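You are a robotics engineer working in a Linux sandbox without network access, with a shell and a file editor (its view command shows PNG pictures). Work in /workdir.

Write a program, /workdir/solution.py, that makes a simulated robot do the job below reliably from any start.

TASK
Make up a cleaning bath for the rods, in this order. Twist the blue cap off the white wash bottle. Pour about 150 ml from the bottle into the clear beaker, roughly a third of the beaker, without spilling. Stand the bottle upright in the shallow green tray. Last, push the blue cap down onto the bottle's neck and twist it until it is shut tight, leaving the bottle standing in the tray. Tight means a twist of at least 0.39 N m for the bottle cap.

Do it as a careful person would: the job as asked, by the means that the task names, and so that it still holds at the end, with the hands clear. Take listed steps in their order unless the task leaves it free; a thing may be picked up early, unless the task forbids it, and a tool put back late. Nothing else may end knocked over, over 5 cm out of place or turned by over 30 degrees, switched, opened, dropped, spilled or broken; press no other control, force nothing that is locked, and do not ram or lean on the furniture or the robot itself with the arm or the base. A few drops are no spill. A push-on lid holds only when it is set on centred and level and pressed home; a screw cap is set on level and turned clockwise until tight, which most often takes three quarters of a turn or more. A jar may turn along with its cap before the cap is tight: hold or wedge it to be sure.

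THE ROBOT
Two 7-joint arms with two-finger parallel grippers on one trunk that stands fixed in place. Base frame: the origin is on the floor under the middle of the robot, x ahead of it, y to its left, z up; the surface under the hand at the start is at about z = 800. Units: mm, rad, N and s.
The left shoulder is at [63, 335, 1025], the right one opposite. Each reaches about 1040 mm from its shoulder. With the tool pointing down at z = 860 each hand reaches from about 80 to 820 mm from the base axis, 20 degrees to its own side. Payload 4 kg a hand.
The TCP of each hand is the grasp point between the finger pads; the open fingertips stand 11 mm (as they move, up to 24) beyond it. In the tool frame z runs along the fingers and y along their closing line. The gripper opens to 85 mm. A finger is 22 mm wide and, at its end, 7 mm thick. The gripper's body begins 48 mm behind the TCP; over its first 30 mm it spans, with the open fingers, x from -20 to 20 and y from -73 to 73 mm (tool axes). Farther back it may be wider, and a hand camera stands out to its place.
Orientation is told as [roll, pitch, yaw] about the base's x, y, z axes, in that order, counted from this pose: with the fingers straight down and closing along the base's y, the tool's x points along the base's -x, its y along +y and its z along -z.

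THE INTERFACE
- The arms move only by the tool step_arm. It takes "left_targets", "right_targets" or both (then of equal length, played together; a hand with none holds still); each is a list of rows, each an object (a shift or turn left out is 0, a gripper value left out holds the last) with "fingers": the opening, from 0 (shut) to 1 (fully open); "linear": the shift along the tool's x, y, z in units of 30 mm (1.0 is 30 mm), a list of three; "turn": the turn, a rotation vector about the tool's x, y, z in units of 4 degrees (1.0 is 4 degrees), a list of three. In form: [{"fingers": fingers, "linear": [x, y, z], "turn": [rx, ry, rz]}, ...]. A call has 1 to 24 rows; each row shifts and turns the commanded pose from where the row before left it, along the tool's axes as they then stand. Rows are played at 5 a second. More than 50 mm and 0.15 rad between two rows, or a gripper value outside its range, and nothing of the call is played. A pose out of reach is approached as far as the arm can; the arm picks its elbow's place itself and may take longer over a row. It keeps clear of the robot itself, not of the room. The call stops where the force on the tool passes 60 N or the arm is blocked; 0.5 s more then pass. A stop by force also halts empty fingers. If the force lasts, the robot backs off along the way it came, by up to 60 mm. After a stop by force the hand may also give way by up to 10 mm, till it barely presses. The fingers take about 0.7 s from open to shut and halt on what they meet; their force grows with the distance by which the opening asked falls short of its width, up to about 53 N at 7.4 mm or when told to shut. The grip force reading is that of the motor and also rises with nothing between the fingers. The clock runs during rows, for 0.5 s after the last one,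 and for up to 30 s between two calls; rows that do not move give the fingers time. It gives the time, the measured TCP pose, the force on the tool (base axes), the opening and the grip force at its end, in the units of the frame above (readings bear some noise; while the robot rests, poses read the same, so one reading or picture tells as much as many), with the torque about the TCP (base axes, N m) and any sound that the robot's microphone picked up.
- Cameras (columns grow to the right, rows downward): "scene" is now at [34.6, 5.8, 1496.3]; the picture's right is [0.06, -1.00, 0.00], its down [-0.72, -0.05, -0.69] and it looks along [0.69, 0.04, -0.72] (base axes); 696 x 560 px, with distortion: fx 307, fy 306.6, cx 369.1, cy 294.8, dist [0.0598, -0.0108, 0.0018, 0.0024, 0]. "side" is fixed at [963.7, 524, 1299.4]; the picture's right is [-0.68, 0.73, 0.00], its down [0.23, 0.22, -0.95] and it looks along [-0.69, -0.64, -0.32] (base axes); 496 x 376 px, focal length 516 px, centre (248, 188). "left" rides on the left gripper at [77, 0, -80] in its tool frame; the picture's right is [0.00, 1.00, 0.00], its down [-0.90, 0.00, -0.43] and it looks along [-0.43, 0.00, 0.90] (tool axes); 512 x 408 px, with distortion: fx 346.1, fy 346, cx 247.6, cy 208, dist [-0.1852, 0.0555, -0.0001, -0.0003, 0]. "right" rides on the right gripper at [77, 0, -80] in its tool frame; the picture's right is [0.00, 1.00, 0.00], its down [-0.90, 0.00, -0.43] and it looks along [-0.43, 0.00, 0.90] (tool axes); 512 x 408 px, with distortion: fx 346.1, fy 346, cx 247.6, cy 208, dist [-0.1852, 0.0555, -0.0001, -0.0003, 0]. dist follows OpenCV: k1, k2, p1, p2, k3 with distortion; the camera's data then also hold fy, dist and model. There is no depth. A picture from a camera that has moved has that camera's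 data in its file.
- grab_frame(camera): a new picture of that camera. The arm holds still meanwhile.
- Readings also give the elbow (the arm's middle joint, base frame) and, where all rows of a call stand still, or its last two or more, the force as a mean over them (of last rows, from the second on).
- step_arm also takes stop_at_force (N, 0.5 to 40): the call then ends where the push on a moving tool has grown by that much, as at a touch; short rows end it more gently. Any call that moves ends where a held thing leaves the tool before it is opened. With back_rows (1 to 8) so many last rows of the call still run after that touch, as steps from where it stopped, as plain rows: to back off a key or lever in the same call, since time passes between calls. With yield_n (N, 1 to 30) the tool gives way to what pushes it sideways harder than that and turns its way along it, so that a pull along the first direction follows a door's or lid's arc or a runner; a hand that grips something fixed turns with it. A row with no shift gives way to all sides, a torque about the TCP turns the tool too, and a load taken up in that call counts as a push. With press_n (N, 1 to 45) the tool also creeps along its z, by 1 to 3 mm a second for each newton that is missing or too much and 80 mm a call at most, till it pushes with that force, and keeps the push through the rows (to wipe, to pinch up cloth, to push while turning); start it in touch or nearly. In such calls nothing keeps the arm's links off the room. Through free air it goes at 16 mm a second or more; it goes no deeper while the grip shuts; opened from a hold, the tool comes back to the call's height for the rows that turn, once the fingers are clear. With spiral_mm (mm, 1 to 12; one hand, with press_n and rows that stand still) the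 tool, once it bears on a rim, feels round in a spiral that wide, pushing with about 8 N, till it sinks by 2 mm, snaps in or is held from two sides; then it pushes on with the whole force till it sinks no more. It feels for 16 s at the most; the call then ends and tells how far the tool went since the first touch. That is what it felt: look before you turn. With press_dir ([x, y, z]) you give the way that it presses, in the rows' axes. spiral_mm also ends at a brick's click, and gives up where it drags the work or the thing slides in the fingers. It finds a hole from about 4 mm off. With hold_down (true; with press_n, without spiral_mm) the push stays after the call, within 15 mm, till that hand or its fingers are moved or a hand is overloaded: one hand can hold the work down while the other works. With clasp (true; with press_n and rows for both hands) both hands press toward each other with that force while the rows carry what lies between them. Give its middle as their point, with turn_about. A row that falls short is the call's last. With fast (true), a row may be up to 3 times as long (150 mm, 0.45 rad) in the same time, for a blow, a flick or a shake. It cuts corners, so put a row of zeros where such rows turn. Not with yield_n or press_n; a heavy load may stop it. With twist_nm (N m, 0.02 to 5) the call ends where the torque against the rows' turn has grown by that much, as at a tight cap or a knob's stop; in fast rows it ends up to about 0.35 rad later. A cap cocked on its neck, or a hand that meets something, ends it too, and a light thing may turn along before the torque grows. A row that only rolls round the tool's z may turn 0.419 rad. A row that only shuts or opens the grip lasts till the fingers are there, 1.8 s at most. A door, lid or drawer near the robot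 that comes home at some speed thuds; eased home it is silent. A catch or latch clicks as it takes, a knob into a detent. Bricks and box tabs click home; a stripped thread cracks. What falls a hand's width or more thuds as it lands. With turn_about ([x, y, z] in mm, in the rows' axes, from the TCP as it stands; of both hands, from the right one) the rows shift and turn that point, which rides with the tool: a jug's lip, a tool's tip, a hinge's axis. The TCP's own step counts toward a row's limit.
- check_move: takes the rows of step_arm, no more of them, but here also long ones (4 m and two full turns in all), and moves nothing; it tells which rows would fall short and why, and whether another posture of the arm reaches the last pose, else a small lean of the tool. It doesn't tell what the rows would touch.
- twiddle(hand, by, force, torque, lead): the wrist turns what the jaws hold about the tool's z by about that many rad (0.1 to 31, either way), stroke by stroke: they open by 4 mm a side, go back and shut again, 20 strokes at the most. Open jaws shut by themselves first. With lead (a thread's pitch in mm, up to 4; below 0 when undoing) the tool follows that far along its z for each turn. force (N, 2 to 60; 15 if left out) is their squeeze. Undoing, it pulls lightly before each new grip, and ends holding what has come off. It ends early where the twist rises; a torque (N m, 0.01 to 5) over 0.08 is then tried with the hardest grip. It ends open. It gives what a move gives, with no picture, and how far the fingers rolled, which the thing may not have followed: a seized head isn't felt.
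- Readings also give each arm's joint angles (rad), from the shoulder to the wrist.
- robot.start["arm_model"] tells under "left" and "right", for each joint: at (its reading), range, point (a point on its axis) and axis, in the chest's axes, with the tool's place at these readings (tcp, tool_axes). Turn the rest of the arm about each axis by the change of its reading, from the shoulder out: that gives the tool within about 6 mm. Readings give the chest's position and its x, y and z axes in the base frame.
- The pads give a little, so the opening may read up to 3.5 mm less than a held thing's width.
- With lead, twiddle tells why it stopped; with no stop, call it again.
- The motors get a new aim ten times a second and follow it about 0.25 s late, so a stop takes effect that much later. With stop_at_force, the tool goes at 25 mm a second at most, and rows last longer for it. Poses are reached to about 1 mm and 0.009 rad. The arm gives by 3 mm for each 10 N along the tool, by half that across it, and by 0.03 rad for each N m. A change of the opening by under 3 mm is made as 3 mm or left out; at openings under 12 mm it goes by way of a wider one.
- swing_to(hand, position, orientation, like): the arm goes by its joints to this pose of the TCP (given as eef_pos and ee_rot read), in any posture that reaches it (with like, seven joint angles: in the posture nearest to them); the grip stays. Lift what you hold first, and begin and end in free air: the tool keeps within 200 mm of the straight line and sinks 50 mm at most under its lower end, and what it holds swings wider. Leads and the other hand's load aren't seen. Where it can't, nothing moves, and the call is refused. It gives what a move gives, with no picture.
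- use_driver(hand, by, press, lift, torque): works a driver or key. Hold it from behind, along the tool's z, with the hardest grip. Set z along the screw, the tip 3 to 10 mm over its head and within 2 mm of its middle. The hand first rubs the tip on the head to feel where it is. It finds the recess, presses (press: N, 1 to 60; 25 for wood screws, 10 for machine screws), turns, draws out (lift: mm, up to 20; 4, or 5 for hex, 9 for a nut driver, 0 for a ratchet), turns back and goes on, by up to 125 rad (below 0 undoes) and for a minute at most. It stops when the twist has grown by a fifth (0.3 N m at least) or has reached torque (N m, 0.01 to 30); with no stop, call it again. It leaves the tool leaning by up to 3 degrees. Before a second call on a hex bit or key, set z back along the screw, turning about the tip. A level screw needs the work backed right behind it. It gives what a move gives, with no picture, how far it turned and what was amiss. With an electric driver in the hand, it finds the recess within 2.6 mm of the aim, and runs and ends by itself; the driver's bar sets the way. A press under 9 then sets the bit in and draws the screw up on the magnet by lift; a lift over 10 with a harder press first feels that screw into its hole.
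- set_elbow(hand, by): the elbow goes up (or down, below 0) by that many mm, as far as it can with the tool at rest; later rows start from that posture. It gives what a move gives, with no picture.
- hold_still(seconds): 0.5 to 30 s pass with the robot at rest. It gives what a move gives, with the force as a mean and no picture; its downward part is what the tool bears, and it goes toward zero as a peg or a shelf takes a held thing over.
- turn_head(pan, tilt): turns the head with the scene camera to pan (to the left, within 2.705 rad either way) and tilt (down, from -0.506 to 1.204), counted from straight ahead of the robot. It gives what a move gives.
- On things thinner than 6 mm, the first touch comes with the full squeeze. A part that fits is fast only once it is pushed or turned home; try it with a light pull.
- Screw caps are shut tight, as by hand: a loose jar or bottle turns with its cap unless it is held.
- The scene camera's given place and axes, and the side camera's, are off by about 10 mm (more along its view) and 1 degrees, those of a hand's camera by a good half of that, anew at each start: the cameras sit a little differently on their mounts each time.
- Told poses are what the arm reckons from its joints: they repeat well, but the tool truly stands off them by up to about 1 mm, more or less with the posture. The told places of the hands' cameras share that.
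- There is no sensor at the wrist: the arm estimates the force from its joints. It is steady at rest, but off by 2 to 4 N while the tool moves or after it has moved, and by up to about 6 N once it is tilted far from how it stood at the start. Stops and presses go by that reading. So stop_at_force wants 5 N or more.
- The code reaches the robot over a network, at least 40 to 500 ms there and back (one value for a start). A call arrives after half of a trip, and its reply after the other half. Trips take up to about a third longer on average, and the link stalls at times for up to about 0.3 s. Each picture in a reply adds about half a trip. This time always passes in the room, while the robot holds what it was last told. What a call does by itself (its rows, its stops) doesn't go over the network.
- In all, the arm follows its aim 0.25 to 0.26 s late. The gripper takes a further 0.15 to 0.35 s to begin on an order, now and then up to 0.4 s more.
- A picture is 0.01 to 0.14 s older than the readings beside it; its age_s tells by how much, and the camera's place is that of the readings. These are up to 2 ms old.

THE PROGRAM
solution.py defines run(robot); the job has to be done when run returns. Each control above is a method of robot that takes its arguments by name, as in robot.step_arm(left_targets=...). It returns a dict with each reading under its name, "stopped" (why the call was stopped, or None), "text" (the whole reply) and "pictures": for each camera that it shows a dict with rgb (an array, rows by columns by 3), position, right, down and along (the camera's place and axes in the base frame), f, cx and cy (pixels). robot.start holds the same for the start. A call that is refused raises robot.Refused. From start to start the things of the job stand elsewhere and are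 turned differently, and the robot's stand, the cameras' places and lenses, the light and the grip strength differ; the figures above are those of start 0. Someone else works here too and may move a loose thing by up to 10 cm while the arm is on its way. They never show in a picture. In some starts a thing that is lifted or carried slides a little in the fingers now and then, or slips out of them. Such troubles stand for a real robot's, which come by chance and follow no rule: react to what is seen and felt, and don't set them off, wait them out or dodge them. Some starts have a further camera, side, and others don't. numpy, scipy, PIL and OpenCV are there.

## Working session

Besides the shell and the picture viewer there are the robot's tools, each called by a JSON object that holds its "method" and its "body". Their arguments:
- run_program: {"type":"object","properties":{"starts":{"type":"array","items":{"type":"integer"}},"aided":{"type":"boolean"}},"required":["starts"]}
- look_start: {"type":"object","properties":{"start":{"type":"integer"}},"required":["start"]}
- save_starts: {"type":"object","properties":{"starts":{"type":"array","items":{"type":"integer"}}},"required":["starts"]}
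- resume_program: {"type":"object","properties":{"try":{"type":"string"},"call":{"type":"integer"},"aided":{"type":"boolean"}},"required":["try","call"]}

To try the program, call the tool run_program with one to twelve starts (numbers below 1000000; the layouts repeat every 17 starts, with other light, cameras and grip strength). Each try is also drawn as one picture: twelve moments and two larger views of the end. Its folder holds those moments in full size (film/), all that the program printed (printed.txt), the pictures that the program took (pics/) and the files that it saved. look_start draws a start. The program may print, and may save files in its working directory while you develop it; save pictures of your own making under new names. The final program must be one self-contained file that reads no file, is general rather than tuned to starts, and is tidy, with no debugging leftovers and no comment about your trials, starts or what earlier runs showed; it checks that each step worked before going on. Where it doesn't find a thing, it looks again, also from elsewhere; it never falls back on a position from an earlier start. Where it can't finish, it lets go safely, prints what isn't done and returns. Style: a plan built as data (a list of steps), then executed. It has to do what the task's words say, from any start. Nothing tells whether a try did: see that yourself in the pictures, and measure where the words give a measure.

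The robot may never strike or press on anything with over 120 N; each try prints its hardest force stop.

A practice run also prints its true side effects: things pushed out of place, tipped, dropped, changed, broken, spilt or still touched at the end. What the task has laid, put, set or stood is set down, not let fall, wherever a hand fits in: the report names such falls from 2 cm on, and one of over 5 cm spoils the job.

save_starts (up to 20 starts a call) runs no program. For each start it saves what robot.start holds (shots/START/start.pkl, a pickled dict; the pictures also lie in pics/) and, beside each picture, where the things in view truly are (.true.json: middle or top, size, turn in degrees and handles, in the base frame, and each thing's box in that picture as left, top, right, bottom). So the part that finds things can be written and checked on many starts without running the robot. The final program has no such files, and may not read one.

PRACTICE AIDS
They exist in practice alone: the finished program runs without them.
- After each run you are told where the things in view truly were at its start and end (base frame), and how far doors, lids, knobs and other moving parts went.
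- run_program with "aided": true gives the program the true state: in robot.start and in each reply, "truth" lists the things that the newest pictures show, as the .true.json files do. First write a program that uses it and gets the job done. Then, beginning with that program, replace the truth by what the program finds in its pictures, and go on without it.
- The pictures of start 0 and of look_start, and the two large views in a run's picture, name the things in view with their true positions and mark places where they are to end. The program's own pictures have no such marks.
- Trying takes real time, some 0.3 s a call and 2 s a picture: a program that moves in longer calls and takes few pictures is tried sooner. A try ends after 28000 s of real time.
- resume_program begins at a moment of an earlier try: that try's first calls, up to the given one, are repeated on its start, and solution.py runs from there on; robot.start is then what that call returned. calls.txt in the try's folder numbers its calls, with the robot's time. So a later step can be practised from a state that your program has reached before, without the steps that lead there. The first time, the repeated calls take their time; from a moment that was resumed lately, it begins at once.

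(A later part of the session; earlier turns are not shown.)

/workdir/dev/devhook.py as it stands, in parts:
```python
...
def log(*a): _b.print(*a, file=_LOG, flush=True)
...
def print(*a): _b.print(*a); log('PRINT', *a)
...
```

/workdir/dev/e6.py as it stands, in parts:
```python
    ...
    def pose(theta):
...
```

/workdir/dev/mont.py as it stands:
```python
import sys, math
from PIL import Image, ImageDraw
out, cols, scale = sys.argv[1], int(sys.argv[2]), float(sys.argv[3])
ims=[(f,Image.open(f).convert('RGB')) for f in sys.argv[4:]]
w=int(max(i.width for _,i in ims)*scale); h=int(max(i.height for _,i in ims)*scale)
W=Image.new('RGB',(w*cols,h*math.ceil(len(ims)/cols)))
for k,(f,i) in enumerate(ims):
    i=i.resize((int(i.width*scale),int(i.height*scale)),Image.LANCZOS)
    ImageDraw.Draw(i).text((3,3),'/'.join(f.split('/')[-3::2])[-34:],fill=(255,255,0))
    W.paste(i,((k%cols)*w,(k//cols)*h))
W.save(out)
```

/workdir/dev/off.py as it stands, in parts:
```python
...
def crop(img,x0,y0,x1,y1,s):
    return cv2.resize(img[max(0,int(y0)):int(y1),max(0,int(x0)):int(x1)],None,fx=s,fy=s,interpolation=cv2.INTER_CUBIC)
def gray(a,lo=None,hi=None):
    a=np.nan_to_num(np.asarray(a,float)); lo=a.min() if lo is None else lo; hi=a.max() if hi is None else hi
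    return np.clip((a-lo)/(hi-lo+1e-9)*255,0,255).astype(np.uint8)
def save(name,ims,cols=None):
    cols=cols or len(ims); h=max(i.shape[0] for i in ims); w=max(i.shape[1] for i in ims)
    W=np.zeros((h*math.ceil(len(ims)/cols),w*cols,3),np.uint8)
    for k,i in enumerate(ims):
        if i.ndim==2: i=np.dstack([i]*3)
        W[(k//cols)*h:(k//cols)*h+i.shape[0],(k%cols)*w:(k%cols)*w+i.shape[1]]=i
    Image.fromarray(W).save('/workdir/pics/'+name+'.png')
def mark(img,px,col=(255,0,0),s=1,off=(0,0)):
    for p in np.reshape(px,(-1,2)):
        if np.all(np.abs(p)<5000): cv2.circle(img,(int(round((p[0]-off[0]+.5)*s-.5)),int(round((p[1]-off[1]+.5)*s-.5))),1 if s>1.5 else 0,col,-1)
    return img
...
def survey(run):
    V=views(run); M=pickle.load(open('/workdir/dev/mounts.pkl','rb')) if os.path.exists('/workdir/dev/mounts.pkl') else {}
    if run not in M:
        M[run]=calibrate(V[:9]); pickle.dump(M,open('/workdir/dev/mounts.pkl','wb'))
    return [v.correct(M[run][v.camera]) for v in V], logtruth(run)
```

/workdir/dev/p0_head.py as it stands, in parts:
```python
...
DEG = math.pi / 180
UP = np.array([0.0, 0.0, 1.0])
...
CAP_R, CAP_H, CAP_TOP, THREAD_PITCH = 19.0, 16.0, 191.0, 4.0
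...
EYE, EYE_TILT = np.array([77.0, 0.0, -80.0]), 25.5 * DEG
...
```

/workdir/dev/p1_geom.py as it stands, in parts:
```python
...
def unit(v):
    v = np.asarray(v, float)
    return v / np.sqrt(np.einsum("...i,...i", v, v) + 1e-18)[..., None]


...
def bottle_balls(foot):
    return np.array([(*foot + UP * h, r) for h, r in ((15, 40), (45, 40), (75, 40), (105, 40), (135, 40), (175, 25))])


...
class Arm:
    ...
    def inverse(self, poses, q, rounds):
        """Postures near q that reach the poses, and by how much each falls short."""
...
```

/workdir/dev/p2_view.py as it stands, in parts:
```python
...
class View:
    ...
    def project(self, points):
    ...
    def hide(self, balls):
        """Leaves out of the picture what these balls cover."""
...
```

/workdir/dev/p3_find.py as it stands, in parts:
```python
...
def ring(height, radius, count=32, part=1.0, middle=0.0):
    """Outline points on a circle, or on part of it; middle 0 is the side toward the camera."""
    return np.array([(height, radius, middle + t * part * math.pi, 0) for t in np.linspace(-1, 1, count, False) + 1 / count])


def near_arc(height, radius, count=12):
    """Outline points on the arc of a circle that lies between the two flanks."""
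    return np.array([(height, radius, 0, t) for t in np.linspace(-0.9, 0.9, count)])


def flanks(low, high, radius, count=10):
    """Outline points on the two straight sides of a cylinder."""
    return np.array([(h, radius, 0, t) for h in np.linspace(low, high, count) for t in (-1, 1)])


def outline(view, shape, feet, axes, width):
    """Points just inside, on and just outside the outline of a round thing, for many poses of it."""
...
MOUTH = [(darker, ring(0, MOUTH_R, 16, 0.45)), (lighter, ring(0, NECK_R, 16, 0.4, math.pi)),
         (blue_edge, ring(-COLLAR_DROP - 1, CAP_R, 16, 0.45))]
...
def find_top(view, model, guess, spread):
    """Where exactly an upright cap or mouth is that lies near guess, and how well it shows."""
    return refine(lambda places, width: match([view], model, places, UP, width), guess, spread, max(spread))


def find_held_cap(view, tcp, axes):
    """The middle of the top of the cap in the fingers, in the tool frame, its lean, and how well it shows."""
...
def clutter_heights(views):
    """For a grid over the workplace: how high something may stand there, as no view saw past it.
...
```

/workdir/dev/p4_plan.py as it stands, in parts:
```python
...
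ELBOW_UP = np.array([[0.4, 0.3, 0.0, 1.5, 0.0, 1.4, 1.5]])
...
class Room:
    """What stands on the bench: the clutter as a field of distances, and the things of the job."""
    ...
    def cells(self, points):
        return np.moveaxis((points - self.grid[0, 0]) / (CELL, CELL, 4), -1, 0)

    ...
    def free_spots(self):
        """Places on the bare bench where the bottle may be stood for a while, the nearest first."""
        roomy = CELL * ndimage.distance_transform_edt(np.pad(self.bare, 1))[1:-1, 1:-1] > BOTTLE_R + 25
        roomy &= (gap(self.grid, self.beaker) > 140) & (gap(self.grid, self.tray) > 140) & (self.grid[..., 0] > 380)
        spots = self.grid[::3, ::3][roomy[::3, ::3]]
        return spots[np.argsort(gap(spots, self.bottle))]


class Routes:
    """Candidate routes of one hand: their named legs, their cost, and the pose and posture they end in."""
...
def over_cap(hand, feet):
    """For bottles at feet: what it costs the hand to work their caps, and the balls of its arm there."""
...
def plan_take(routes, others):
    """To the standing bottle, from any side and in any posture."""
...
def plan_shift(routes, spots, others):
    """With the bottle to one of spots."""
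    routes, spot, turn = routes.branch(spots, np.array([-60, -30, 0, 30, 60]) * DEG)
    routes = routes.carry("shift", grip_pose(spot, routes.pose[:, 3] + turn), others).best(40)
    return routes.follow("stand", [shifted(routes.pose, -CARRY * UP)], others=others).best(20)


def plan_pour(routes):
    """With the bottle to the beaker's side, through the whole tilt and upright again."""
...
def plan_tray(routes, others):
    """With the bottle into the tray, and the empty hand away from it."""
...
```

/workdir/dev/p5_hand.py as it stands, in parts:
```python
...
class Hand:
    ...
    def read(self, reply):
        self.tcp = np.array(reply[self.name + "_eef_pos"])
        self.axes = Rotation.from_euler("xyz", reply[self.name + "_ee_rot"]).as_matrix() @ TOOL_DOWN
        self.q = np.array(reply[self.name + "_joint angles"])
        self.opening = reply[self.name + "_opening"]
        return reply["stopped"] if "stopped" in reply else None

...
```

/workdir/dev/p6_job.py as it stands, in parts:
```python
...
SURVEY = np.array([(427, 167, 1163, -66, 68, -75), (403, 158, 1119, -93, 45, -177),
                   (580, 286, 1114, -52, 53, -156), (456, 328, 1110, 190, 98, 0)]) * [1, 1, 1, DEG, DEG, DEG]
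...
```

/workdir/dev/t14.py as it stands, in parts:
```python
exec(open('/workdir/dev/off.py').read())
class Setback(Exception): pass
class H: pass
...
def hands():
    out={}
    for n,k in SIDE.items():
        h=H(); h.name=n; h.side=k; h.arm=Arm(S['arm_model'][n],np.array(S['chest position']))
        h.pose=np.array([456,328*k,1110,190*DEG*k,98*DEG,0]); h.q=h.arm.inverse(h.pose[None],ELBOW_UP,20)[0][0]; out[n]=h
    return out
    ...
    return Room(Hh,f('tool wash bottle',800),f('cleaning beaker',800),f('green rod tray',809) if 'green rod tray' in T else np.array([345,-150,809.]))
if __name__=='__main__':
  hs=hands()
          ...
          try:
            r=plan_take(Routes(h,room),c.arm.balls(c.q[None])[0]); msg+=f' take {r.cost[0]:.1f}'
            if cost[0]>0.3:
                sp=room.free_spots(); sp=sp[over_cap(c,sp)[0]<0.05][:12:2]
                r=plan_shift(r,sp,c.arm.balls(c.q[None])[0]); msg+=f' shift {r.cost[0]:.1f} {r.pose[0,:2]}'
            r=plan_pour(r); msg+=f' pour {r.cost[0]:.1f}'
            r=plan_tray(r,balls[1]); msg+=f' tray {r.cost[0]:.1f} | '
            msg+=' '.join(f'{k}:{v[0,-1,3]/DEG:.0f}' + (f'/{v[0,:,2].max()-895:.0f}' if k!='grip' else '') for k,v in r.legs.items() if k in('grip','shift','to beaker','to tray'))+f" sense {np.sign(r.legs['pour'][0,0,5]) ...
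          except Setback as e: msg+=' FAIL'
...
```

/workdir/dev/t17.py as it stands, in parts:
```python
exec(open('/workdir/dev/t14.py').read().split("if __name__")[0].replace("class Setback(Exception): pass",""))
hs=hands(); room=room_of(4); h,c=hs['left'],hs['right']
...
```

```bash
cd /workdir && grep -v '^      [lr] \|>>' runs/010_start22/log.txt | cut -c1-260 | sed -n '18,200p'
```

```text
18 PIC 9 scene {"bottle": [[526.0, -188.0, 894.0], 0], "beaker": [[585.0, 73.0, 855.0], 0], "cap": [[526.0, -188.0, 983.0], 0], "tray": [[392.0, -172.0, 808.0], 0]}
   NOTE find bottle [ 526.21 -188.45  800.  ] 0.9
   NOTE find beaker [585.28  72.38 800.  ] 0.8
   NOTE find tray [ 392.85 -172.75  809.  ] 0.81
   NOTE plan left [12.5] {'swing': [509.1, -124.7, 1110.0, 5.0, 0.4, 0.0], 'reach': [509.1, -124.7, 926.7, 5.0, 0.4, 0.0], 'grip': [526.7, -190.4, 895.0, 5.0, 0.4, 0.0], 'to beaker up': [526.7, -190.4, 930.0, 5.0, 0.4, 0.0], 'to beaker': [473.3, 40.3, 930.0, 5
   NOTE plan right [8.58] {'swing': [543.3, -252.2, 1110.0, 1.8, 0.4, 0.0], 'reach': [543.3, -252.2, 926.7, 1.8, 0.4, 0.0], 'grip': [525.7, -186.5, 895.0, 1.8, 0.4, 0.0], 'shift up': [525.7, -186.5, 930.0, 1.8, 0.4, 0.0], 'shift': [508.6, -68.6, 930.0, 2.4, 0.
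   NOTE plan right [8.58] {'swing': [543.3, -252.2, 1110.0, 1.8, 0.4, 0.0], 'reach': [543.3, -252.2, 926.7, 1.8, 0.4, 0.0], 'grip': [525.7, -186.5, 895.0, 1.8, 0.4, 0.0], 'shift up': [525.7, -186.5, 930.0, 1.8, 0.4, 0.0], 'shift': [508.6, -68.6, 930.0, 2.4, 0.
19 swing_to 58.9 {'hand': 'right', 'position': [543.29, -252.18, 1110.0], 'like': [-0.74, 0.96, -1.02, 1.09, -0.35, 1.65, -1.41], 'orientation': [-0.0, -1.13, 1.83]}    
   NOTE watch [ 463.74  101.33 1159.31    5.24    1.09    0.  ] [0.34]
20 step_arm 63.7 {'left_targets': 20}    
21 PIC 10 left {"bottle": [[526.0, -188.0, 894.0], 0], "beaker": [[585.0, 73.0, 855.0], 0], "cap": [[526.0, -188.0, 983.0], 0], "tray": [[392.0, -172.0, 808.0], 0]}
22 PIC 11 scene {"bottle": [[526.0, -188.0, 894.0], 0], "beaker": [[585.0, 73.0, 855.0], 0], "cap": [[526.0, -188.0, 983.0], 0], "tray": [[392.0, -172.0, 808.0], 0]}
   NOTE find bottle [ 525.9  -188.12  800.  ] 0.8
23 PIC 12 left {"bottle": [[526.0, -188.0, 894.0], 0], "beaker": [[585.0, 73.0, 855.0], 0], "cap": [[526.0, -188.0, 983.0], 0], "tray": [[392.0, -172.0, 808.0], 0]}
24 PIC 13 scene {"bottle": [[526.0, -188.0, 894.0], 0], "beaker": [[585.0, 73.0, 855.0], 0], "cap": [[526.0, -188.0, 983.0], 0], "tray": [[392.0, -172.0, 808.0], 0]}
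   NOTE find beaker [585.7   72.37 800.  ] 0.64
25 step_arm 68.3 {'right_targets': 5}    
26 PIC 14 right {"bottle": [[526.0, -188.0, 894.0], 0], "beaker": [[585.0, 73.0, 855.0], 0], "cap": [[526.0, -188.0, 983.0], 0], "tray": [[392.0, -172.0, 808.0], 0]}
   NOTE ahead [ 525.14 -188.53] 0.86
27 step_arm 70.3 {'right_targets': 5}    
28 PIC 15 right {"bottle": [[526.0, -188.0, 894.0], 0], "beaker": [[585.0, 73.0, 855.0], 0], "cap": [[526.0, -188.0, 983.0], 0], "tray": [[392.0, -172.0, 808.0], 0]}
   NOTE ahead [ 525.52 -190.28] 0.69
29 step_arm 72.4 {'right_targets': 5}    
30 step_arm 74.2 {'right_targets': 3}    
   NOTE plan right [8.15] {'shift up': [525.0, -188.3, 930.0, 1.8, 0.4, 0.0], 'shift': [509.5, -68.1, 930.0, 1.8, 0.4, 0.0], 'stand': [509.5, -68.1, 895.0, 1.8, 0.4, 0.0], 'to beaker up': [509.5, -68.1, 930.0, 1.8, 0.4, 0.0], 'to beaker': [702.2, 74.4, 930.0, 
31 step_arm 78.5 {'right_targets': 13}    
32 step_arm 79.6 {'right_targets': 2}    
33 step_arm 81.7 {'right_targets': 7, 'stop_at_force': 6} STOP stopped in row 7 (right hand): the force on the tool changed by as much as was asked; the    
34 step_arm 83.4 {'right_targets': 3}    
35 PIC 16 right {"bottle": [[509.0, -67.0, 894.0], 0], "beaker": [[585.0, 73.0, 855.0], 0], "cap": [[509.0, -67.0, 983.0], 0], "tray": [[392.0, -172.0, 808.0], 0]}
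   NOTE ahead [507.93 -66.63] 0.7
36 step_arm 84.6 {'right_targets': 1}    
37 step_arm 86.5 {'right_targets': 3}    
38 step_arm 88.8 {'left_targets': 8}    
39 step_arm 90.5 {'left_targets': 3}    
40 PIC 17 left {"bottle": [[508.0, -67.0, 894.0], 0], "beaker": [[585.0, 73.0, 855.0], 0], "cap": [[508.0, -67.0, 983.0], 0], "tray": [[392.0, -172.0, 808.0], 0]}
   NOTE top cap [507.01 -66.74 993.04] 0.82
41 step_arm 92.0 {'left_targets': 2}    
42 step_arm 92.8 {'left_targets': 1}    
43 PIC 18 left {"bottle": [[508.0, -67.0, 894.0], 0], "beaker": [[585.0, 73.0, 855.0], 0], "cap": [[508.0, -67.0, 983.0], 0], "tray": [[392.0, -172.0, 808.0], 0]}
   NOTE top cap [506.98 -65.84 993.47] 0.77
44 step_arm 94.4 {'left_targets': 2}    
45 step_arm 95.3 {'left_targets': 1}    
46 twiddle 143.1 {'hand': 'left', 'by': -12.0, 'force': 50, 'lead': -3.5} STOP it has come off its thread and is still held  -6.999 
47 step_arm 144.8 {'left_targets': 5}    
48 PIC 19 left {"bottle": [[508.0, -66.0, 894.0], 0], "beaker": [[585.0, 73.0, 855.0], 0], "cap": [[507.0, -66.0, 1047.0], 0], "tray": [[392.0, -172.0, 808.0], 0]}
   NOTE top open mouth [508.93 -68.59 984.16] 0.76
   NOTE plan right [8.] {'to beaker up': [507.4, -64.7, 930.0, 1.8, 0.4, 0.0], 'to beaker': [702.2, 74.6, 930.0, 1.6, 0.4, -0.0], 'pour': [702.2, 74.6, 930.0, 1.6, 0.4, -0.0], 'to tray up': [702.2, 74.6, 930.0, 1.6, 0.4, -0.0], 'to tray': [391.8, -171.0, 930.0
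   NOTE watch [ 525.59  132.48 1184.21    5.5     1.35    0.  ] [1.12]
49 step_arm 147.9 {'left_targets': 7}    
50 PIC 20 left {"bottle": [[508.0, -66.0, 894.0], 0], "beaker": [[585.0, 73.0, 855.0], 0], "cap": [[527.0, 131.0, 1170.0], 12], "tray": [[392.0, -172.0, 808.0], 0]}
51 PIC 21 scene {"bottle": [[508.0, -66.0, 894.0], 0], "beaker": [[585.0, 73.0, 855.0], 0], "cap": [[527.0, 131.0, 1170.0], 12], "tray": [[392.0, -172.0, 808.0], 0]}
   NOTE find beaker [585.51  72.46 800.  ] 0.67
52 step_arm 154.7 {'right_targets': 24}    
53 step_arm 155.8 {'right_targets': 1}    
   NOTE watch [ 512.47  198.97 1033.32    5.24    0.81    0.  ] [0.17]
54 step_arm 158.6 {'left_targets': 9}    
55 PIC 22 left {"bottle": [[702.0, 73.0, 929.0], 0], "beaker": [[585.0, 73.0, 855.0], 0], "cap": [[517.0, 191.0, 1023.0], 43]}
   NOTE beaker [586.61  69.7  800.  ] 0.93
56 step_arm 163.6 {'right_targets': 20}    
57 step_arm 164.7 {'right_targets': 2}    
58 hold_still 166.8 {'seconds': 1.5}   
59 PIC 23 left {"bottle": [[681.0, 100.0, 934.0], 60], "beaker": [[585.0, 73.0, 855.0], 0], "cap": [[517.0, 191.0, 1023.0], 43]}
   NOTE pour 60.0 41.0 0.079109825 0.0
60 step_arm 168.0 {'right_targets': 1}    
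61 hold_still 170.2 {'seconds': 1.5}   
62 PIC 24 left {"bottle": [[681.0, 101.0, 935.0], 62], "beaker": [[585.0, 73.0, 855.0], 0], "cap": [[517.0, 191.0, 1023.0], 43]}
   NOTE pour 62.0 26.5 0.09598029 0.0
63 step_arm 171.4 {'right_targets': 1}    
64 hold_still 173.6 {'seconds': 1.5}   
65 PIC 25 left {"bottle": [[682.0, 103.0, 936.0], 64], "beaker": [[585.0, 73.0, 855.0], 0], "cap": [[517.0, 191.0, 1023.0], 43]}
   NOTE pour 64.0 30.0 0.090065375 0.0
66 step_arm 174.8 {'right_targets': 1}    
67 hold_still 177.0 {'seconds': 1.5}   
68 PIC 26 left {"bottle": [[682.0, 104.0, 937.0], 66], "beaker": [[585.0, 73.0, 855.0], 0], "cap": [[517.0, 191.0, 1023.0], 43]}
   NOTE pour 66.0 30.0 0.089145966 0.0
69 step_arm 178.2 {'right_targets': 1}    
70 hold_still 180.4 {'seconds': 1.5}   
71 PIC 27 left {"bottle": [[683.0, 106.0, 937.0], 68], "beaker": [[585.0, 73.0, 855.0], 0], "cap": [[517.0, 191.0, 1023.0], 43]}
   NOTE pour 68.0 30.0 0.098281994 0.0
72 step_arm 181.8 {'right_targets': 1}    
73 hold_still 184.0 {'seconds': 1.5}   
74 PIC 28 left {"bottle": [[683.0, 107.0, 939.0], 70], "beaker": [[585.0, 73.0, 855.0], 0], "cap": [[517.0, 191.0, 1023.0], 43]}
   NOTE pour 70.0 60.0 0.113662384 0.0
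75 step_arm 185.2 {'right_targets': 1}    
76 hold_still 187.4 {'seconds': 1.5}   
77 PIC 29 left {"bottle": [[683.0, 109.0, 939.0], 72], "beaker": [[585.0, 73.0, 855.0], 0], "cap": [[517.0, 191.0, 1023.0], 43]}
   NOTE pour 72.0 30.5 0.086549975 0.0
78 step_arm 188.6 {'right_targets': 1}    
79 hold_still 190.8 {'seconds': 1.5}   
80 PIC 30 left {"bottle": [[683.0, 110.0, 939.0], 74], "beaker": [[585.0, 73.0, 855.0], 0], "cap": [[517.0, 191.0, 1023.0], 43]}
   NOTE pour 74.0 30.5 0.099285126 0.0
81 step_arm 192.0 {'right_targets': 1}    
82 hold_still 194.2 {'seconds': 1.5}   
83 PIC 31 left {"bottle": [[683.0, 112.0, 941.0], 76], "beaker": [[585.0, 73.0, 855.0], 0], "cap": [[517.0, 191.0, 1023.0], 43]}
   NOTE pour 76.0 32.0 0.09403321 0.0
84 step_arm 195.6 {'right_targets': 1}    
85 hold_still 197.7 {'seconds': 1.5}   
86 PIC 32 left {"bottle": [[682.0, 113.0, 941.0], 78], "beaker": [[585.0, 73.0, 855.0], 0], "cap": [[517.0, 191.0, 1023.0], 43]}
   NOTE pour 78.0 5.5 0.40321204 6.11
87 step_arm 198.9 {'right_targets': 1}    
88 hold_still 201.1 {'seconds': 1.5}   
89 PIC 33 left {"bottle": [[682.0, 115.0, 943.0], 80], "beaker": [[585.0, 73.0, 855.0], 0], "cap": [[517.0, 191.0, 1023.0], 43]}
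   NOTE pour 80.0 12.5 0.7760688 34.61
90 step_arm 202.3 {'right_targets': 1}    
91 hold_still 204.5 {'seconds': 1.5}   
92 PIC 34 left {"bottle": [[681.0, 116.0, 944.0], 82], "beaker": [[585.0, 73.0, 855.0], 0], "cap": [[517.0, 191.0, 1023.0], 43], "tray": [[392.0, -172.0, 808.0], 0]}
   NOTE pour 82.0 21.5 0.7702036 71.25
93 step_arm 205.7 {'right_targets': 1}    
94 hold_still 207.9 {'seconds': 1.5}   
95 PIC 35 left {"bottle": [[680.0, 118.0, 946.0], 84], "beaker": [[585.0, 73.0, 855.0], 0], "cap": [[517.0, 191.0, 1023.0], 43], "tray": [[392.0, -172.0, 808.0], 0]}
   NOTE pour 84.0 32.0 0.64740026 114.0
96 step_arm 209.1 {'right_targets': 1}    
97 hold_still 211.2 {'seconds': 1.5}   
98 PIC 36 left {"bottle": [[680.0, 118.0, 947.0], 85], "beaker": [[585.0, 73.0, 855.0], 0], "cap": [[517.0, 191.0, 1023.0], 43], "tray": [[392.0, -172.0, 808.0], 0]}
   NOTE pour 85.03 39.0 0.59582925 142.5
99 step_arm 212.4 {'right_targets': 1}    
100 hold_still 214.6 {'seconds': 1.5}   
101 PIC 37 left {"bottle": [[680.0, 118.0, 947.0], 85], "beaker": [[585.0, 73.0, 855.0], 0], "cap": [[517.0, 191.0, 1023.0], 43], "tray": [[392.0, -172.0, 808.0], 0]}
   NOTE pour 85.33 40.5 0.49515218 148.61
102 step_arm 220.6 {'right_targets': 24}    
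103 step_arm 222.4 {'right_targets': 6}    
104 PIC 38 left {"bottle": [[702.0, 74.0, 930.0], 0], "beaker": [[585.0, 73.0, 855.0], 0], "cap": [[517.0, 191.0, 1023.0], 43]}
   NOTE poured 41.0 0.5584777 150.65
   NOTE plan right [5.86] {'to tray up': [702.0, 74.7, 930.0, 1.6, 0.4, -0.0], 'to tray': [391.8, -171.0, 930.0, 2.1, 0.4, 0.0], 'into tray': [391.8, -171.0, 904.0, 2.1, 0.4, 0.0], 'away': [425.9, -229.8, 1055.7, 2.1, 0.4, 0.0]}
   NOTE watch [ 392.85  -33.6  1108.6     4.71    1.18    0.  ] [1.77]
105 step_arm 225.5 {'left_targets': 9}    
106 PIC 39 left {"bottle": [[702.0, 74.0, 930.0], 0], "beaker": [[585.0, 73.0, 855.0], 0], "cap": [[393.0, -40.0, 1095.0], 22], "tray": [[392.0, -172.0, 808.0], 0]}
107 PIC 40 scene {"bottle": [[702.0, 74.0, 930.0], 0], "beaker": [[585.0, 73.0, 855.0], 0], "cap": [[393.0, -39.0, 1095.0], 22], "tray": [[392.0, -172.0, 808.0], 0]}
   NOTE find tray [ 391.06 -172.54  809.  ] 0.71
108 step_arm 231.8 {'right_targets': 24}    
109 step_arm 234.0 {'right_targets': 8}    
110 step_arm 234.9 {'right_targets': 1}    
111 step_arm 237.0 {'right_targets': 7, 'stop_at_force': 6} STOP stopped in row 7 (right hand): the force on the tool changed by as much as was asked; the    
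112 step_arm 238.7 {'right_targets': 3}    
113 PIC 41 right {"bottle": [[391.0, -171.0, 903.0], 0], "beaker": [[585.0, 73.0, 855.0], 0], "cap": [[393.0, -39.0, 1095.0], 22], "tray": [[392.0, -172.0, 808.0], 0]}
   NOTE ahead [ 389.46 -171.07] 0.79
114 step_arm 240.2 {'right_targets': 2}    
115 step_arm 242.0 {'right_targets': 3}    
116 step_arm 243.6 {'left_targets': 4}    
117 PIC 42 left {"bottle": [[389.0, -171.0, 903.0], 0], "beaker": [[585.0, 73.0, 855.0], 0], "cap": [[391.0, -171.0, 1053.0], 0], "tray": [[392.0, -172.0, 808.0], 0]}
   NOTE top open mouth [ 387.78 -173.35  993.26] 0.75
118 PIC 43 left {"bottle": [[389.0, -171.0, 903.0], 0], "beaker": [[585.0, 73.0, 855.0], 0], "cap": [[391.0, -171.0, 1053.0], 0], "tray": [[392.0, -172.0, 808.0], 0]}
   NOTE held cap [ 2.38 -0.4  10.2 ] 0.51 0.8
119 step_arm 245.6 {'left_targets': 4}    
PRINT screw the cap on tight: the left arm was stopped: the arm fell short of its aim
120 step_arm 246.9 {'left_targets': 3}    
121 PIC 44 left {"bottle": [[389.0, -171.0, 903.0], 0], "beaker": [[585.0, 73.0, 855.0], 0], "cap": [[389.0, -171.0, 1052.0], 0], "tray": [[392.0, -172.0, 808.0], 0]}
   NOTE top open mouth [ 387.66 -173.28  993.69] 0.74
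122 PIC 45 left {"bottle": [[389.0, -171.0, 903.0], 0], "beaker": [[585.0, 73.0, 855.0], 0], "cap": [[389.0, -171.0, 1052.0], 0], "tray": [[392.0, -172.0, 808.0], 0]}
   NOTE held cap [ 2.25  0.24 10.  ] 0.5 0.81
123 step_arm 248.8 {'left_targets': 4}    
PRINT screw the cap on tight: the left arm was stopped: the arm fell short of its aim
124 step_arm 250.1 {'left_targets': 2}    
125 PIC 46 left {"bottle": [[389.0, -171.0, 903.0], 0], "beaker": [[585.0, 73.0, 855.0], 0], "cap": [[390.0, -171.0, 1052.0], 0], "tray": [[392.0, -172.0, 808.0], 0]}
   NOTE top open mouth [ 387.89 -173.33  993.19] 0.75
126 PIC 47 left {"bottle": [[389.0, -171.0, 903.0], 0], "beaker": [[585.0, 73.0, 855.0], 0], "cap": [[390.0, -171.0, 1052.0], 0], "tray": [[392.0, -172.0, 808.0], 0]}
   NOTE held cap [ 2.42 -0.23  9.9 ] 0.51 0.82
127 step_arm 252.0 {'left_targets': 4}    
PRINT screw the cap on tight: the left arm was stopped: the arm fell short of its aim
128 step_arm 253.3 {'left_targets': 2}    
129 PIC 48 left {"bottle": [[389.0, -171.0, 903.0], 0], "beaker": [[585.0, 73.0, 855.0], 0], "cap": [[390.0, -171.0, 1053.0], 0], "tray": [[392.0, -172.0, 808.0], 0]}
   NOTE top open mouth [ 387.84 -172.85  994.68] 0.75
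130 PIC 49 left {"bottle": [[388.0, -171.0, 903.0], 0], "beaker": [[585.0, 73.0, 855.0], 0], "cap": [[390.0, -171.0, 1053.0], 0], "tray": [[392.0, -172.0, 808.0], 0]}
   NOTE held cap [ 2.7   0.06 10.29] 0.51 0.8
131 step_arm 255.2 {'left_targets': 4}    
PRINT screw the cap on tight: the left arm was stopped: the arm fell short of its aim
PRINT not done: screw the cap on tight
cpu 26.998190226
```

View /workdir/runs/010_start22/film.png

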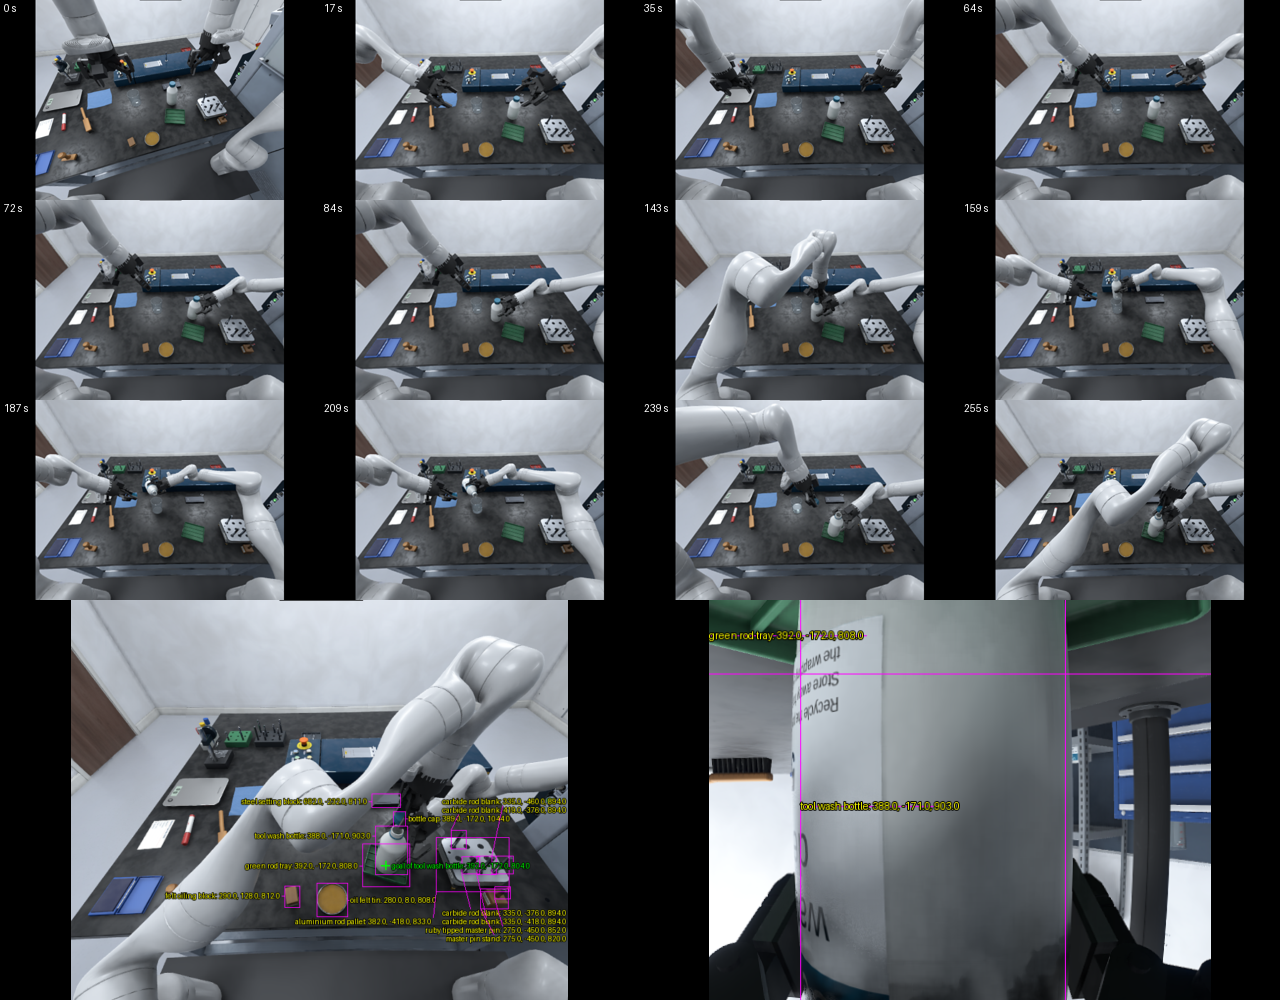

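```bash
cd /workdir && ls runs/010_start22/pics | grep png | sed -n '18,24p;44,48p' ; python3 dev/mont.py pics/m.png 3 0.85 $(ls runs/010_start22/pics/*.png | grep -v /000_ | sed -n '17p;18p;19p;37p;42p;41p')
```

```text
032_right.png
034_right.png
043_right.png
050_left.png
053_left.png
060_left.png
062_left.png
126_scene.png
133_right.png
137_left.png
138_left.png
141_left.png
```

View /workdir/pics/m.png

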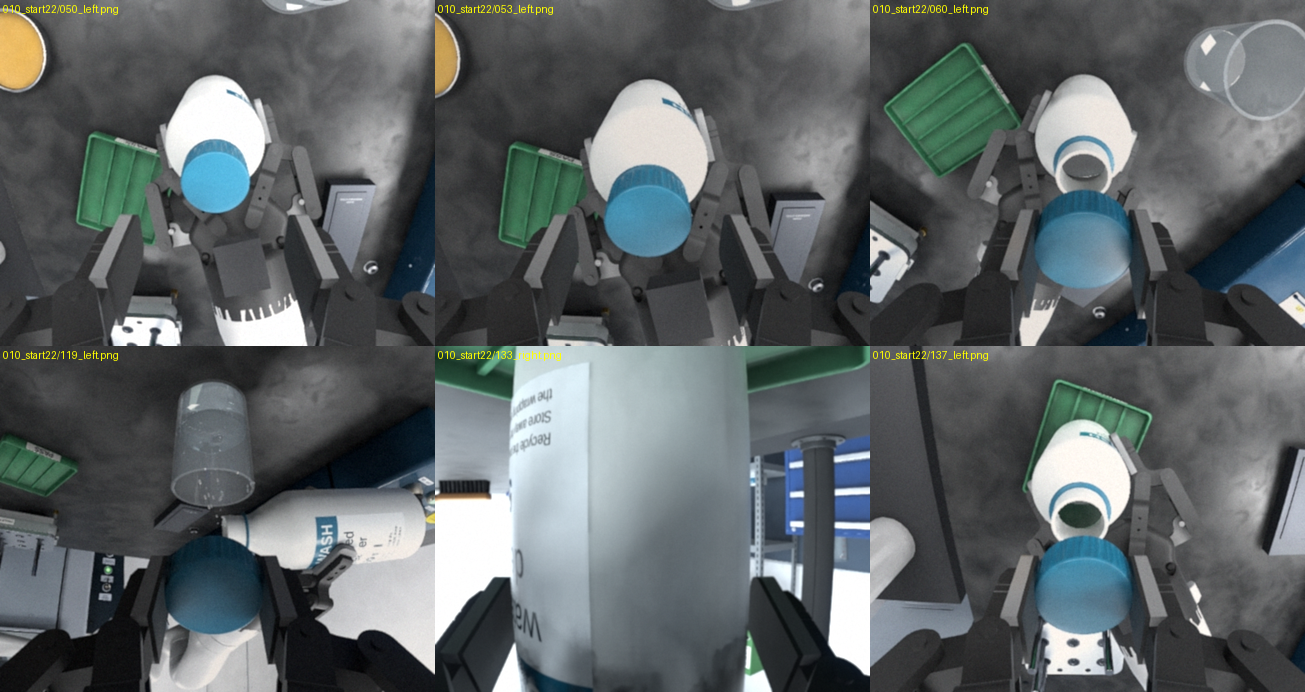

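```bash
cd /workdir/dev && cat >> off.py <<'EOF'
def tool_of(v):
    o,A=v.told; y=A[0]; z=unit(A[2]*math.cos(EYE_TILT)-A[1]*math.sin(EYE_TILT)); ax=np.c_[np.cross(y,z),y,z]
    return o-ax@EYE, ax
def pictruth(run):
    out=[]
    for l in open(f'/workdir/runs/{run}/log.txt'):
        if ' PIC ' in l: out.append({k:(np.array(v[0]),v[1]) for k,v in json.loads(l[l.index('{'):]).items()})
    return out
def overlay(v,model,foot,axis,s=3,half=70):
    c=v.project(np.array(foot)); x0,y0=int(max(0,c[0]-half)),int(max(0,c[1]-half))
    im=crop(v.rgb,x0,y0,x0+2*half,y0+2*half,s)
    for _,sh in model: mark(im,v.project(outline(v,sh,np.array(foot)[None],axis,0)[1]),s=s,off=(x0,y0))
    return im
EOF
cat > t18.py <<'EOF'
exec(open('/workdir/dev/off.py').read())
run='010_start22'; V,_=survey(run); T=pictruth(run)
CAP=[(blue_edge, np.r_[ring(0, CAP_R,20,0.48,math.pi), near_arc(-CAP_H, CAP_R, 20), flanks(-13,-3,CAP_R,3)])]
ims=[]
for i in (19,20,22,37,39,42,45):
    v=V[i-1]; tcp,ax=tool_of(v)
    top,lean,q=find_held_cap(v,tcp,ax)
    print(i,top,round(lean,3),round(q,2),'true',ax.T@(T[i-1]['cap'][0]-tcp)-[0,0,8],T[i-1]['cap'][1])
    ims.append(overlay(v,CAP,tcp+ax@top,ax@[math.sin(lean),0,-math.cos(lean)],2,80))
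for i,m,h in ((17,CAP,97),(18,CAP,97),(19,MOUTH,94),(42,MOUTH,94),(44,MOUTH,94)):
    v=V[i-1]; g=T[i-1]['bottle'][0]+[0,0,h]
    p,q=find_top(v,m,g+[2,2,0],[4,4,3]); p2,q2=find_top(v,m,g+[2,2,0],[4,4,0])
    print(i,p-g,round(q,2),p2-g,round(q2,2),'cam dir',unit(v.origin-g)); ims.append(overlay(v,m,p,UP,3,53))
save('m',ims,4)
EOF
python3 t18.py
```

```text
19 [-3.08 -0.54  7.65] -0.026 0.75 true [-0.03 -0.08  6.88] 0
20 [ 2.37 -0.49  9.5 ] 0.511 0.75 true [-0.03  0.15  6.71] 12
22 [-3.12 -0.55  8.6 ] 0.01 0.79 true [0.12 0.11 6.32] 43
37 [-3.32 -0.55  9.42] 0.05 0.8 true [0.24 0.06 6.37] 43
39 [-3.29 -0.23  8.36] -0.022 0.86 true [-0.53  0.23  7.25] 22
42 [-3.1  -0.28  7.89] -0.031 0.83 true [-0.11  0.56  6.08] 0
45 [-3.04 -0.22  8.  ] -0.017 0.83 true [-0.77  0.6   6.58] 0
17 [-1.    0.46  1.92] 0.93 [-0.98 -0.38  0.  ] 0.92 cam dir [-0.01  0.45  0.89]
18 [-1.02  0.93  2.13] 0.91 [-1.02 -0.32  0.  ] 0.84 cam dir [-0.    0.56  0.83]
19 [ 0.94 -2.58 -3.9 ] 0.76 [ 0.02 -1.46  0.  ] 0.74 cam dir [-0.28  0.32  0.91]
42 [-1.21 -2.34 -3.77] 0.75 [-1.23 -0.97  0.  ] 0.74 cam dir [0.   0.43 0.9 ]
44 [-1.32 -2.26 -3.31] 0.74 [-1.39 -0.9   0.  ] 0.72 cam dir [-0.01  0.43  0.9 ]
```

View /workdir/pics/m.png

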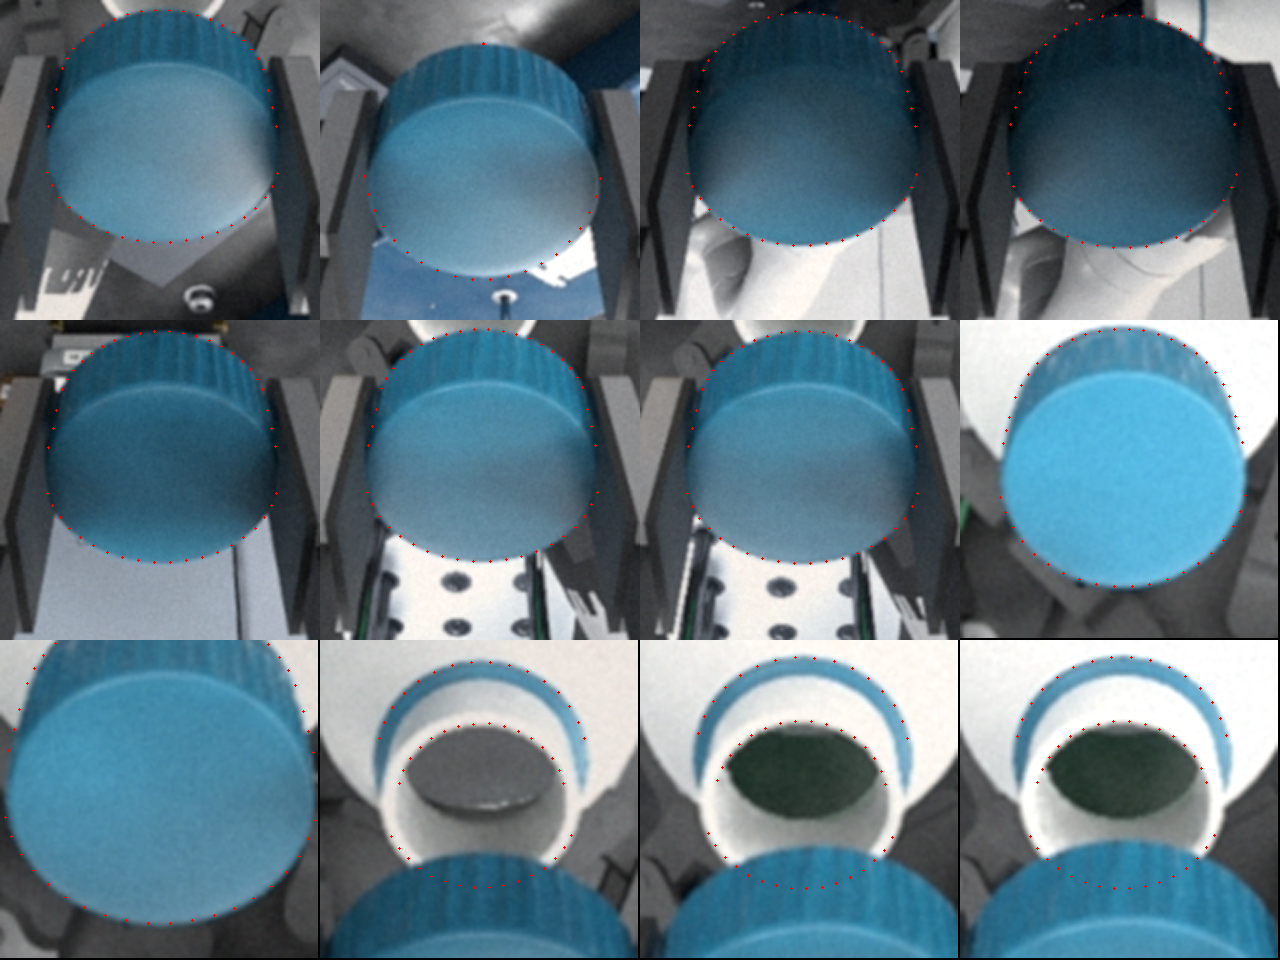

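```bash
cd /workdir/dev && cat > t19.py <<'EOF'
exec(open('/workdir/dev/t14.py').read().split("if __name__")[0].replace("class Setback(Exception): pass",""))
def real_room(run):
    V,T=survey(run); V=V[:9]; hs=hands()
    for k,v in enumerate(V):
        P=SURVEY[min(k//2,3)]
        B=[]
        for h in hs.values():
            q,_=h.arm.inverse((P*[1,h.side,1,h.side,1,h.side])[None],ELBOW_UP,25); B.append(h.arm.balls(q)[0])
        v.hide(np.concatenate(B)); v.hide(bottle_balls(np.r_[T['bottle'][:2],800]))
    f=lambda n,z:np.r_[T[n][:2],z].astype(float)
    H=clutter_heights(V)
    return Room(H,f('bottle',800),f('beaker',800),f('tray',809)),H
if __name__=='__main__':
  ims=[]
  for run in sys.argv[1:]:
    room,H=real_room(run)
    im=cv2.applyColorMap(gray(H,800,960),cv2.COLORMAP_JET)[...,::-1].copy()
    for p in (room.bottle,room.beaker,room.tray):
        c=room.cells(p); cv2.circle(im,(int(c[1]),int(c[0])),1,(255,255,255),-1)
    ims.append(cv2.resize(im[::-1,::-1],None,fx=4,fy=4,interpolation=cv2.INTER_NEAREST))
    hs=hands()
    for hn,cn in (('left','right'),('right','left')):
        h,c=hs[hn],hs[cn]; t=time.time()
        cost,balls=over_cap(c,np.array([room.bottle,room.tray])); msg=f'{run} {hn} cap{cost}'
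        try:
            r=plan_take(Routes(h,room),c.arm.balls(c.q[None])[0]); msg+=f' take {r.cost[0]:.1f}'
            if cost[0]>0.3:
                sp=room.free_spots(); sp=sp[over_cap(c,sp)[0]<0.05][:12:2]
                r=plan_shift(r,sp,c.arm.balls(c.q[None])[0]); msg+=f' shift {r.cost[0]:.1f} {r.pose[0,:2]}'
            r=plan_pour(r); msg+=f' pour {r.cost[0]:.1f}'
            r=plan_tray(r,balls[1]); msg+=f' tray {r.cost[0]:.1f} | '
            msg+=' '.join(f'{k}:{v[0,-1,3]/DEG:.0f}' + (f'/{v[0,:,2].max()-895:.0f}' if k!='grip' else '') for k,v in r.legs.items() if k in('grip','shift','to beaker','to tray'))
        except Setback as e: msg+=' FAIL'
        print(msg,round(time.time()-t,1))
  save('m',ims,3)
EOF
python3 t19.py 010_start22 009_start18 009_start20 009_start21 009_start24 009_start25 009_start27 009_start28 009_start32
```

```text
Traceback (most recent call last):
  File "/workdir/dev/t19.py", line 21, in <module>
    hs=hands()
  File "<string>", line 8, in hands
TypeError: 'numpy.ndarray' object is not callable
```

View /workdir/pics/m.png

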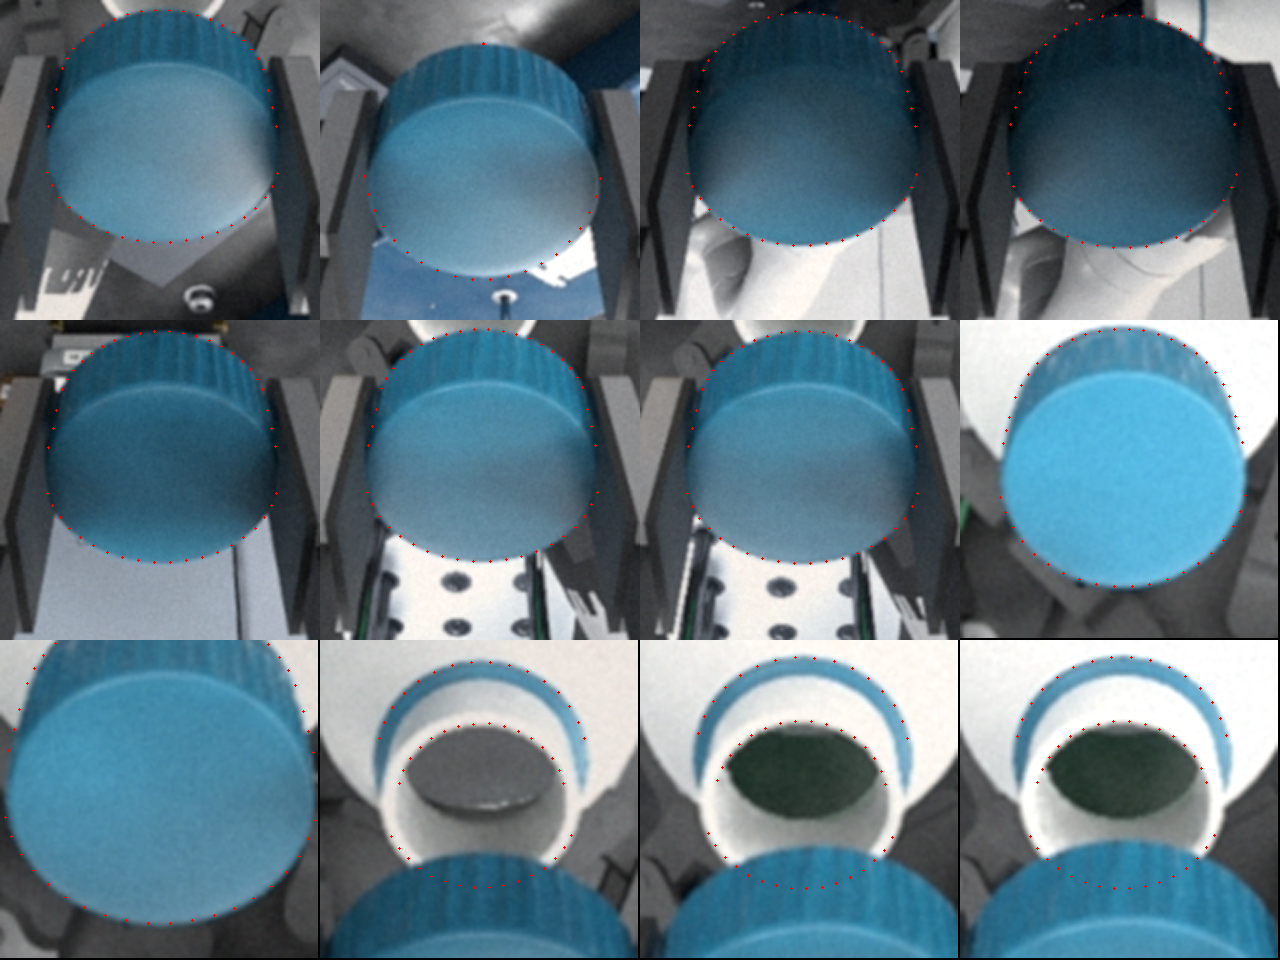

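```bash
cd /workdir/dev && sed -i 's/room,H=real_room/room,HH=real_room/; s/gray(H,800/gray(HH,800/' t19.py && python3 t19.py 010_start22 009_start18 009_start20 009_start21 009_start24 009_start25 009_start27 009_start28 009_start32 && echo ok
```

```text
010_start22 left cap[0. 0.] take 0.3 pour 2.5 tray 3.7 | grip:285 to beaker:270/35 to tray:270/35 1.9
010_start22 right cap[ inf 0.11] take 0.3 shift 0.4 [510. -68.] pour 2.6 tray 4.9 | grip:105 shift:135/35 to beaker:15/35 to tray:120/35 2.9
009_start18 left cap[ inf 0.37] take 0.3 shift 0.4 [599.48 -71.93] pour 2.7 tray 3.9 | grip:285 shift:255/35 to beaker:315/35 to tray:285/35 2.9
009_start18 right cap[inf  0.] take 0.3 shift 0.6 [481.93 -70.52] pour 3.6 tray 4.8 | grip:75 shift:105/35 to beaker:90/35 to tray:90/35 2.5
009_start20 left cap[inf  0.] take 0.3 shift 1.3 [ 601.93 -250.52] pour 3.7 tray 4.9 | grip:345 shift:375/35 to beaker:360/35 to tray:360/35 2.5
009_start20 right cap[inf inf] take 0.3 shift 1.0 [511.    81.73] pour 3.1 tray 4.5 | grip:30 shift:60/35 to beaker:60/35 to tray:90/35 3.0
009_start21 left cap[2.25 0.  ] take 0.3 shift 0.4 [602. -70.] pour 2.4 tray 6.2 | grip:255 shift:255/35 to beaker:270/35 to tray:225/35 3.1
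009_start21 right cap[inf  0.] take 0.3 shift 0.5 [540.  -8.] pour 2.4 tray 6.5 | grip:60 shift:90/35 to beaker:90/35 to tray:135/35 3.6
009_start24 left cap[0. 0.] take 0.7 pour 2.8 tray 6.2 | grip:300 to beaker:300/35 to tray:255/35 1.1
009_start24 right cap[inf  0.] take 0.5 shift 1.7 [602.  80.] pour 3.6 tray 5.5 | grip:90 shift:90/35 to beaker:75/35 to tray:120/35 3.0
009_start25 left cap[0.   2.04] take 0.5 pour 3.2 tray 4.6 | grip:270 to beaker:270/35 to tray:270/35 1.2
009_start25 right cap[0. 0.] take 0.3 pour 3.1 tray 4.2 | grip:90 to beaker:120/35 to tray:120/35 1.0
009_start27 left cap[0. 0.] take 0.3 pour 5.4 tray 6.5 | grip:270 to beaker:240/35 to tray:240/35 1.1
009_start27 right cap[ inf 0.07] take 0.3 shift 0.4 [510.52 -68.07] pour 7.8 tray 13.8 | grip:75 shift:105/35 to beaker:150/35 to tray:135/35 2.0
009_start28 left cap[1.59 0.  ] take 0.3 shift 0.3 [570.52 -11.93] pour 2.3 tray 3.5 | grip:285 shift:285/35 to beaker:315/35 to tray:300/35 2.1
009_start28 right cap[1.44  inf] take 0.3 shift 0.4 [571.93  19.48] pour 2.5 tray 6.6 | grip:60 shift:60/35 to beaker:60/35 to tray:90/35 2.6
009_start32 left cap[0.06 0.  ] take 0.3 pour 2.4 tray 4.7 | grip:285 to beaker:300/35 to tray:270/35 1.6
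009_start32 right cap[0.   0.37] take 0.3 pour 2.6 tray 5.9 | grip:60 to beaker:75/35 to tray:135/35 1.4
ok
```

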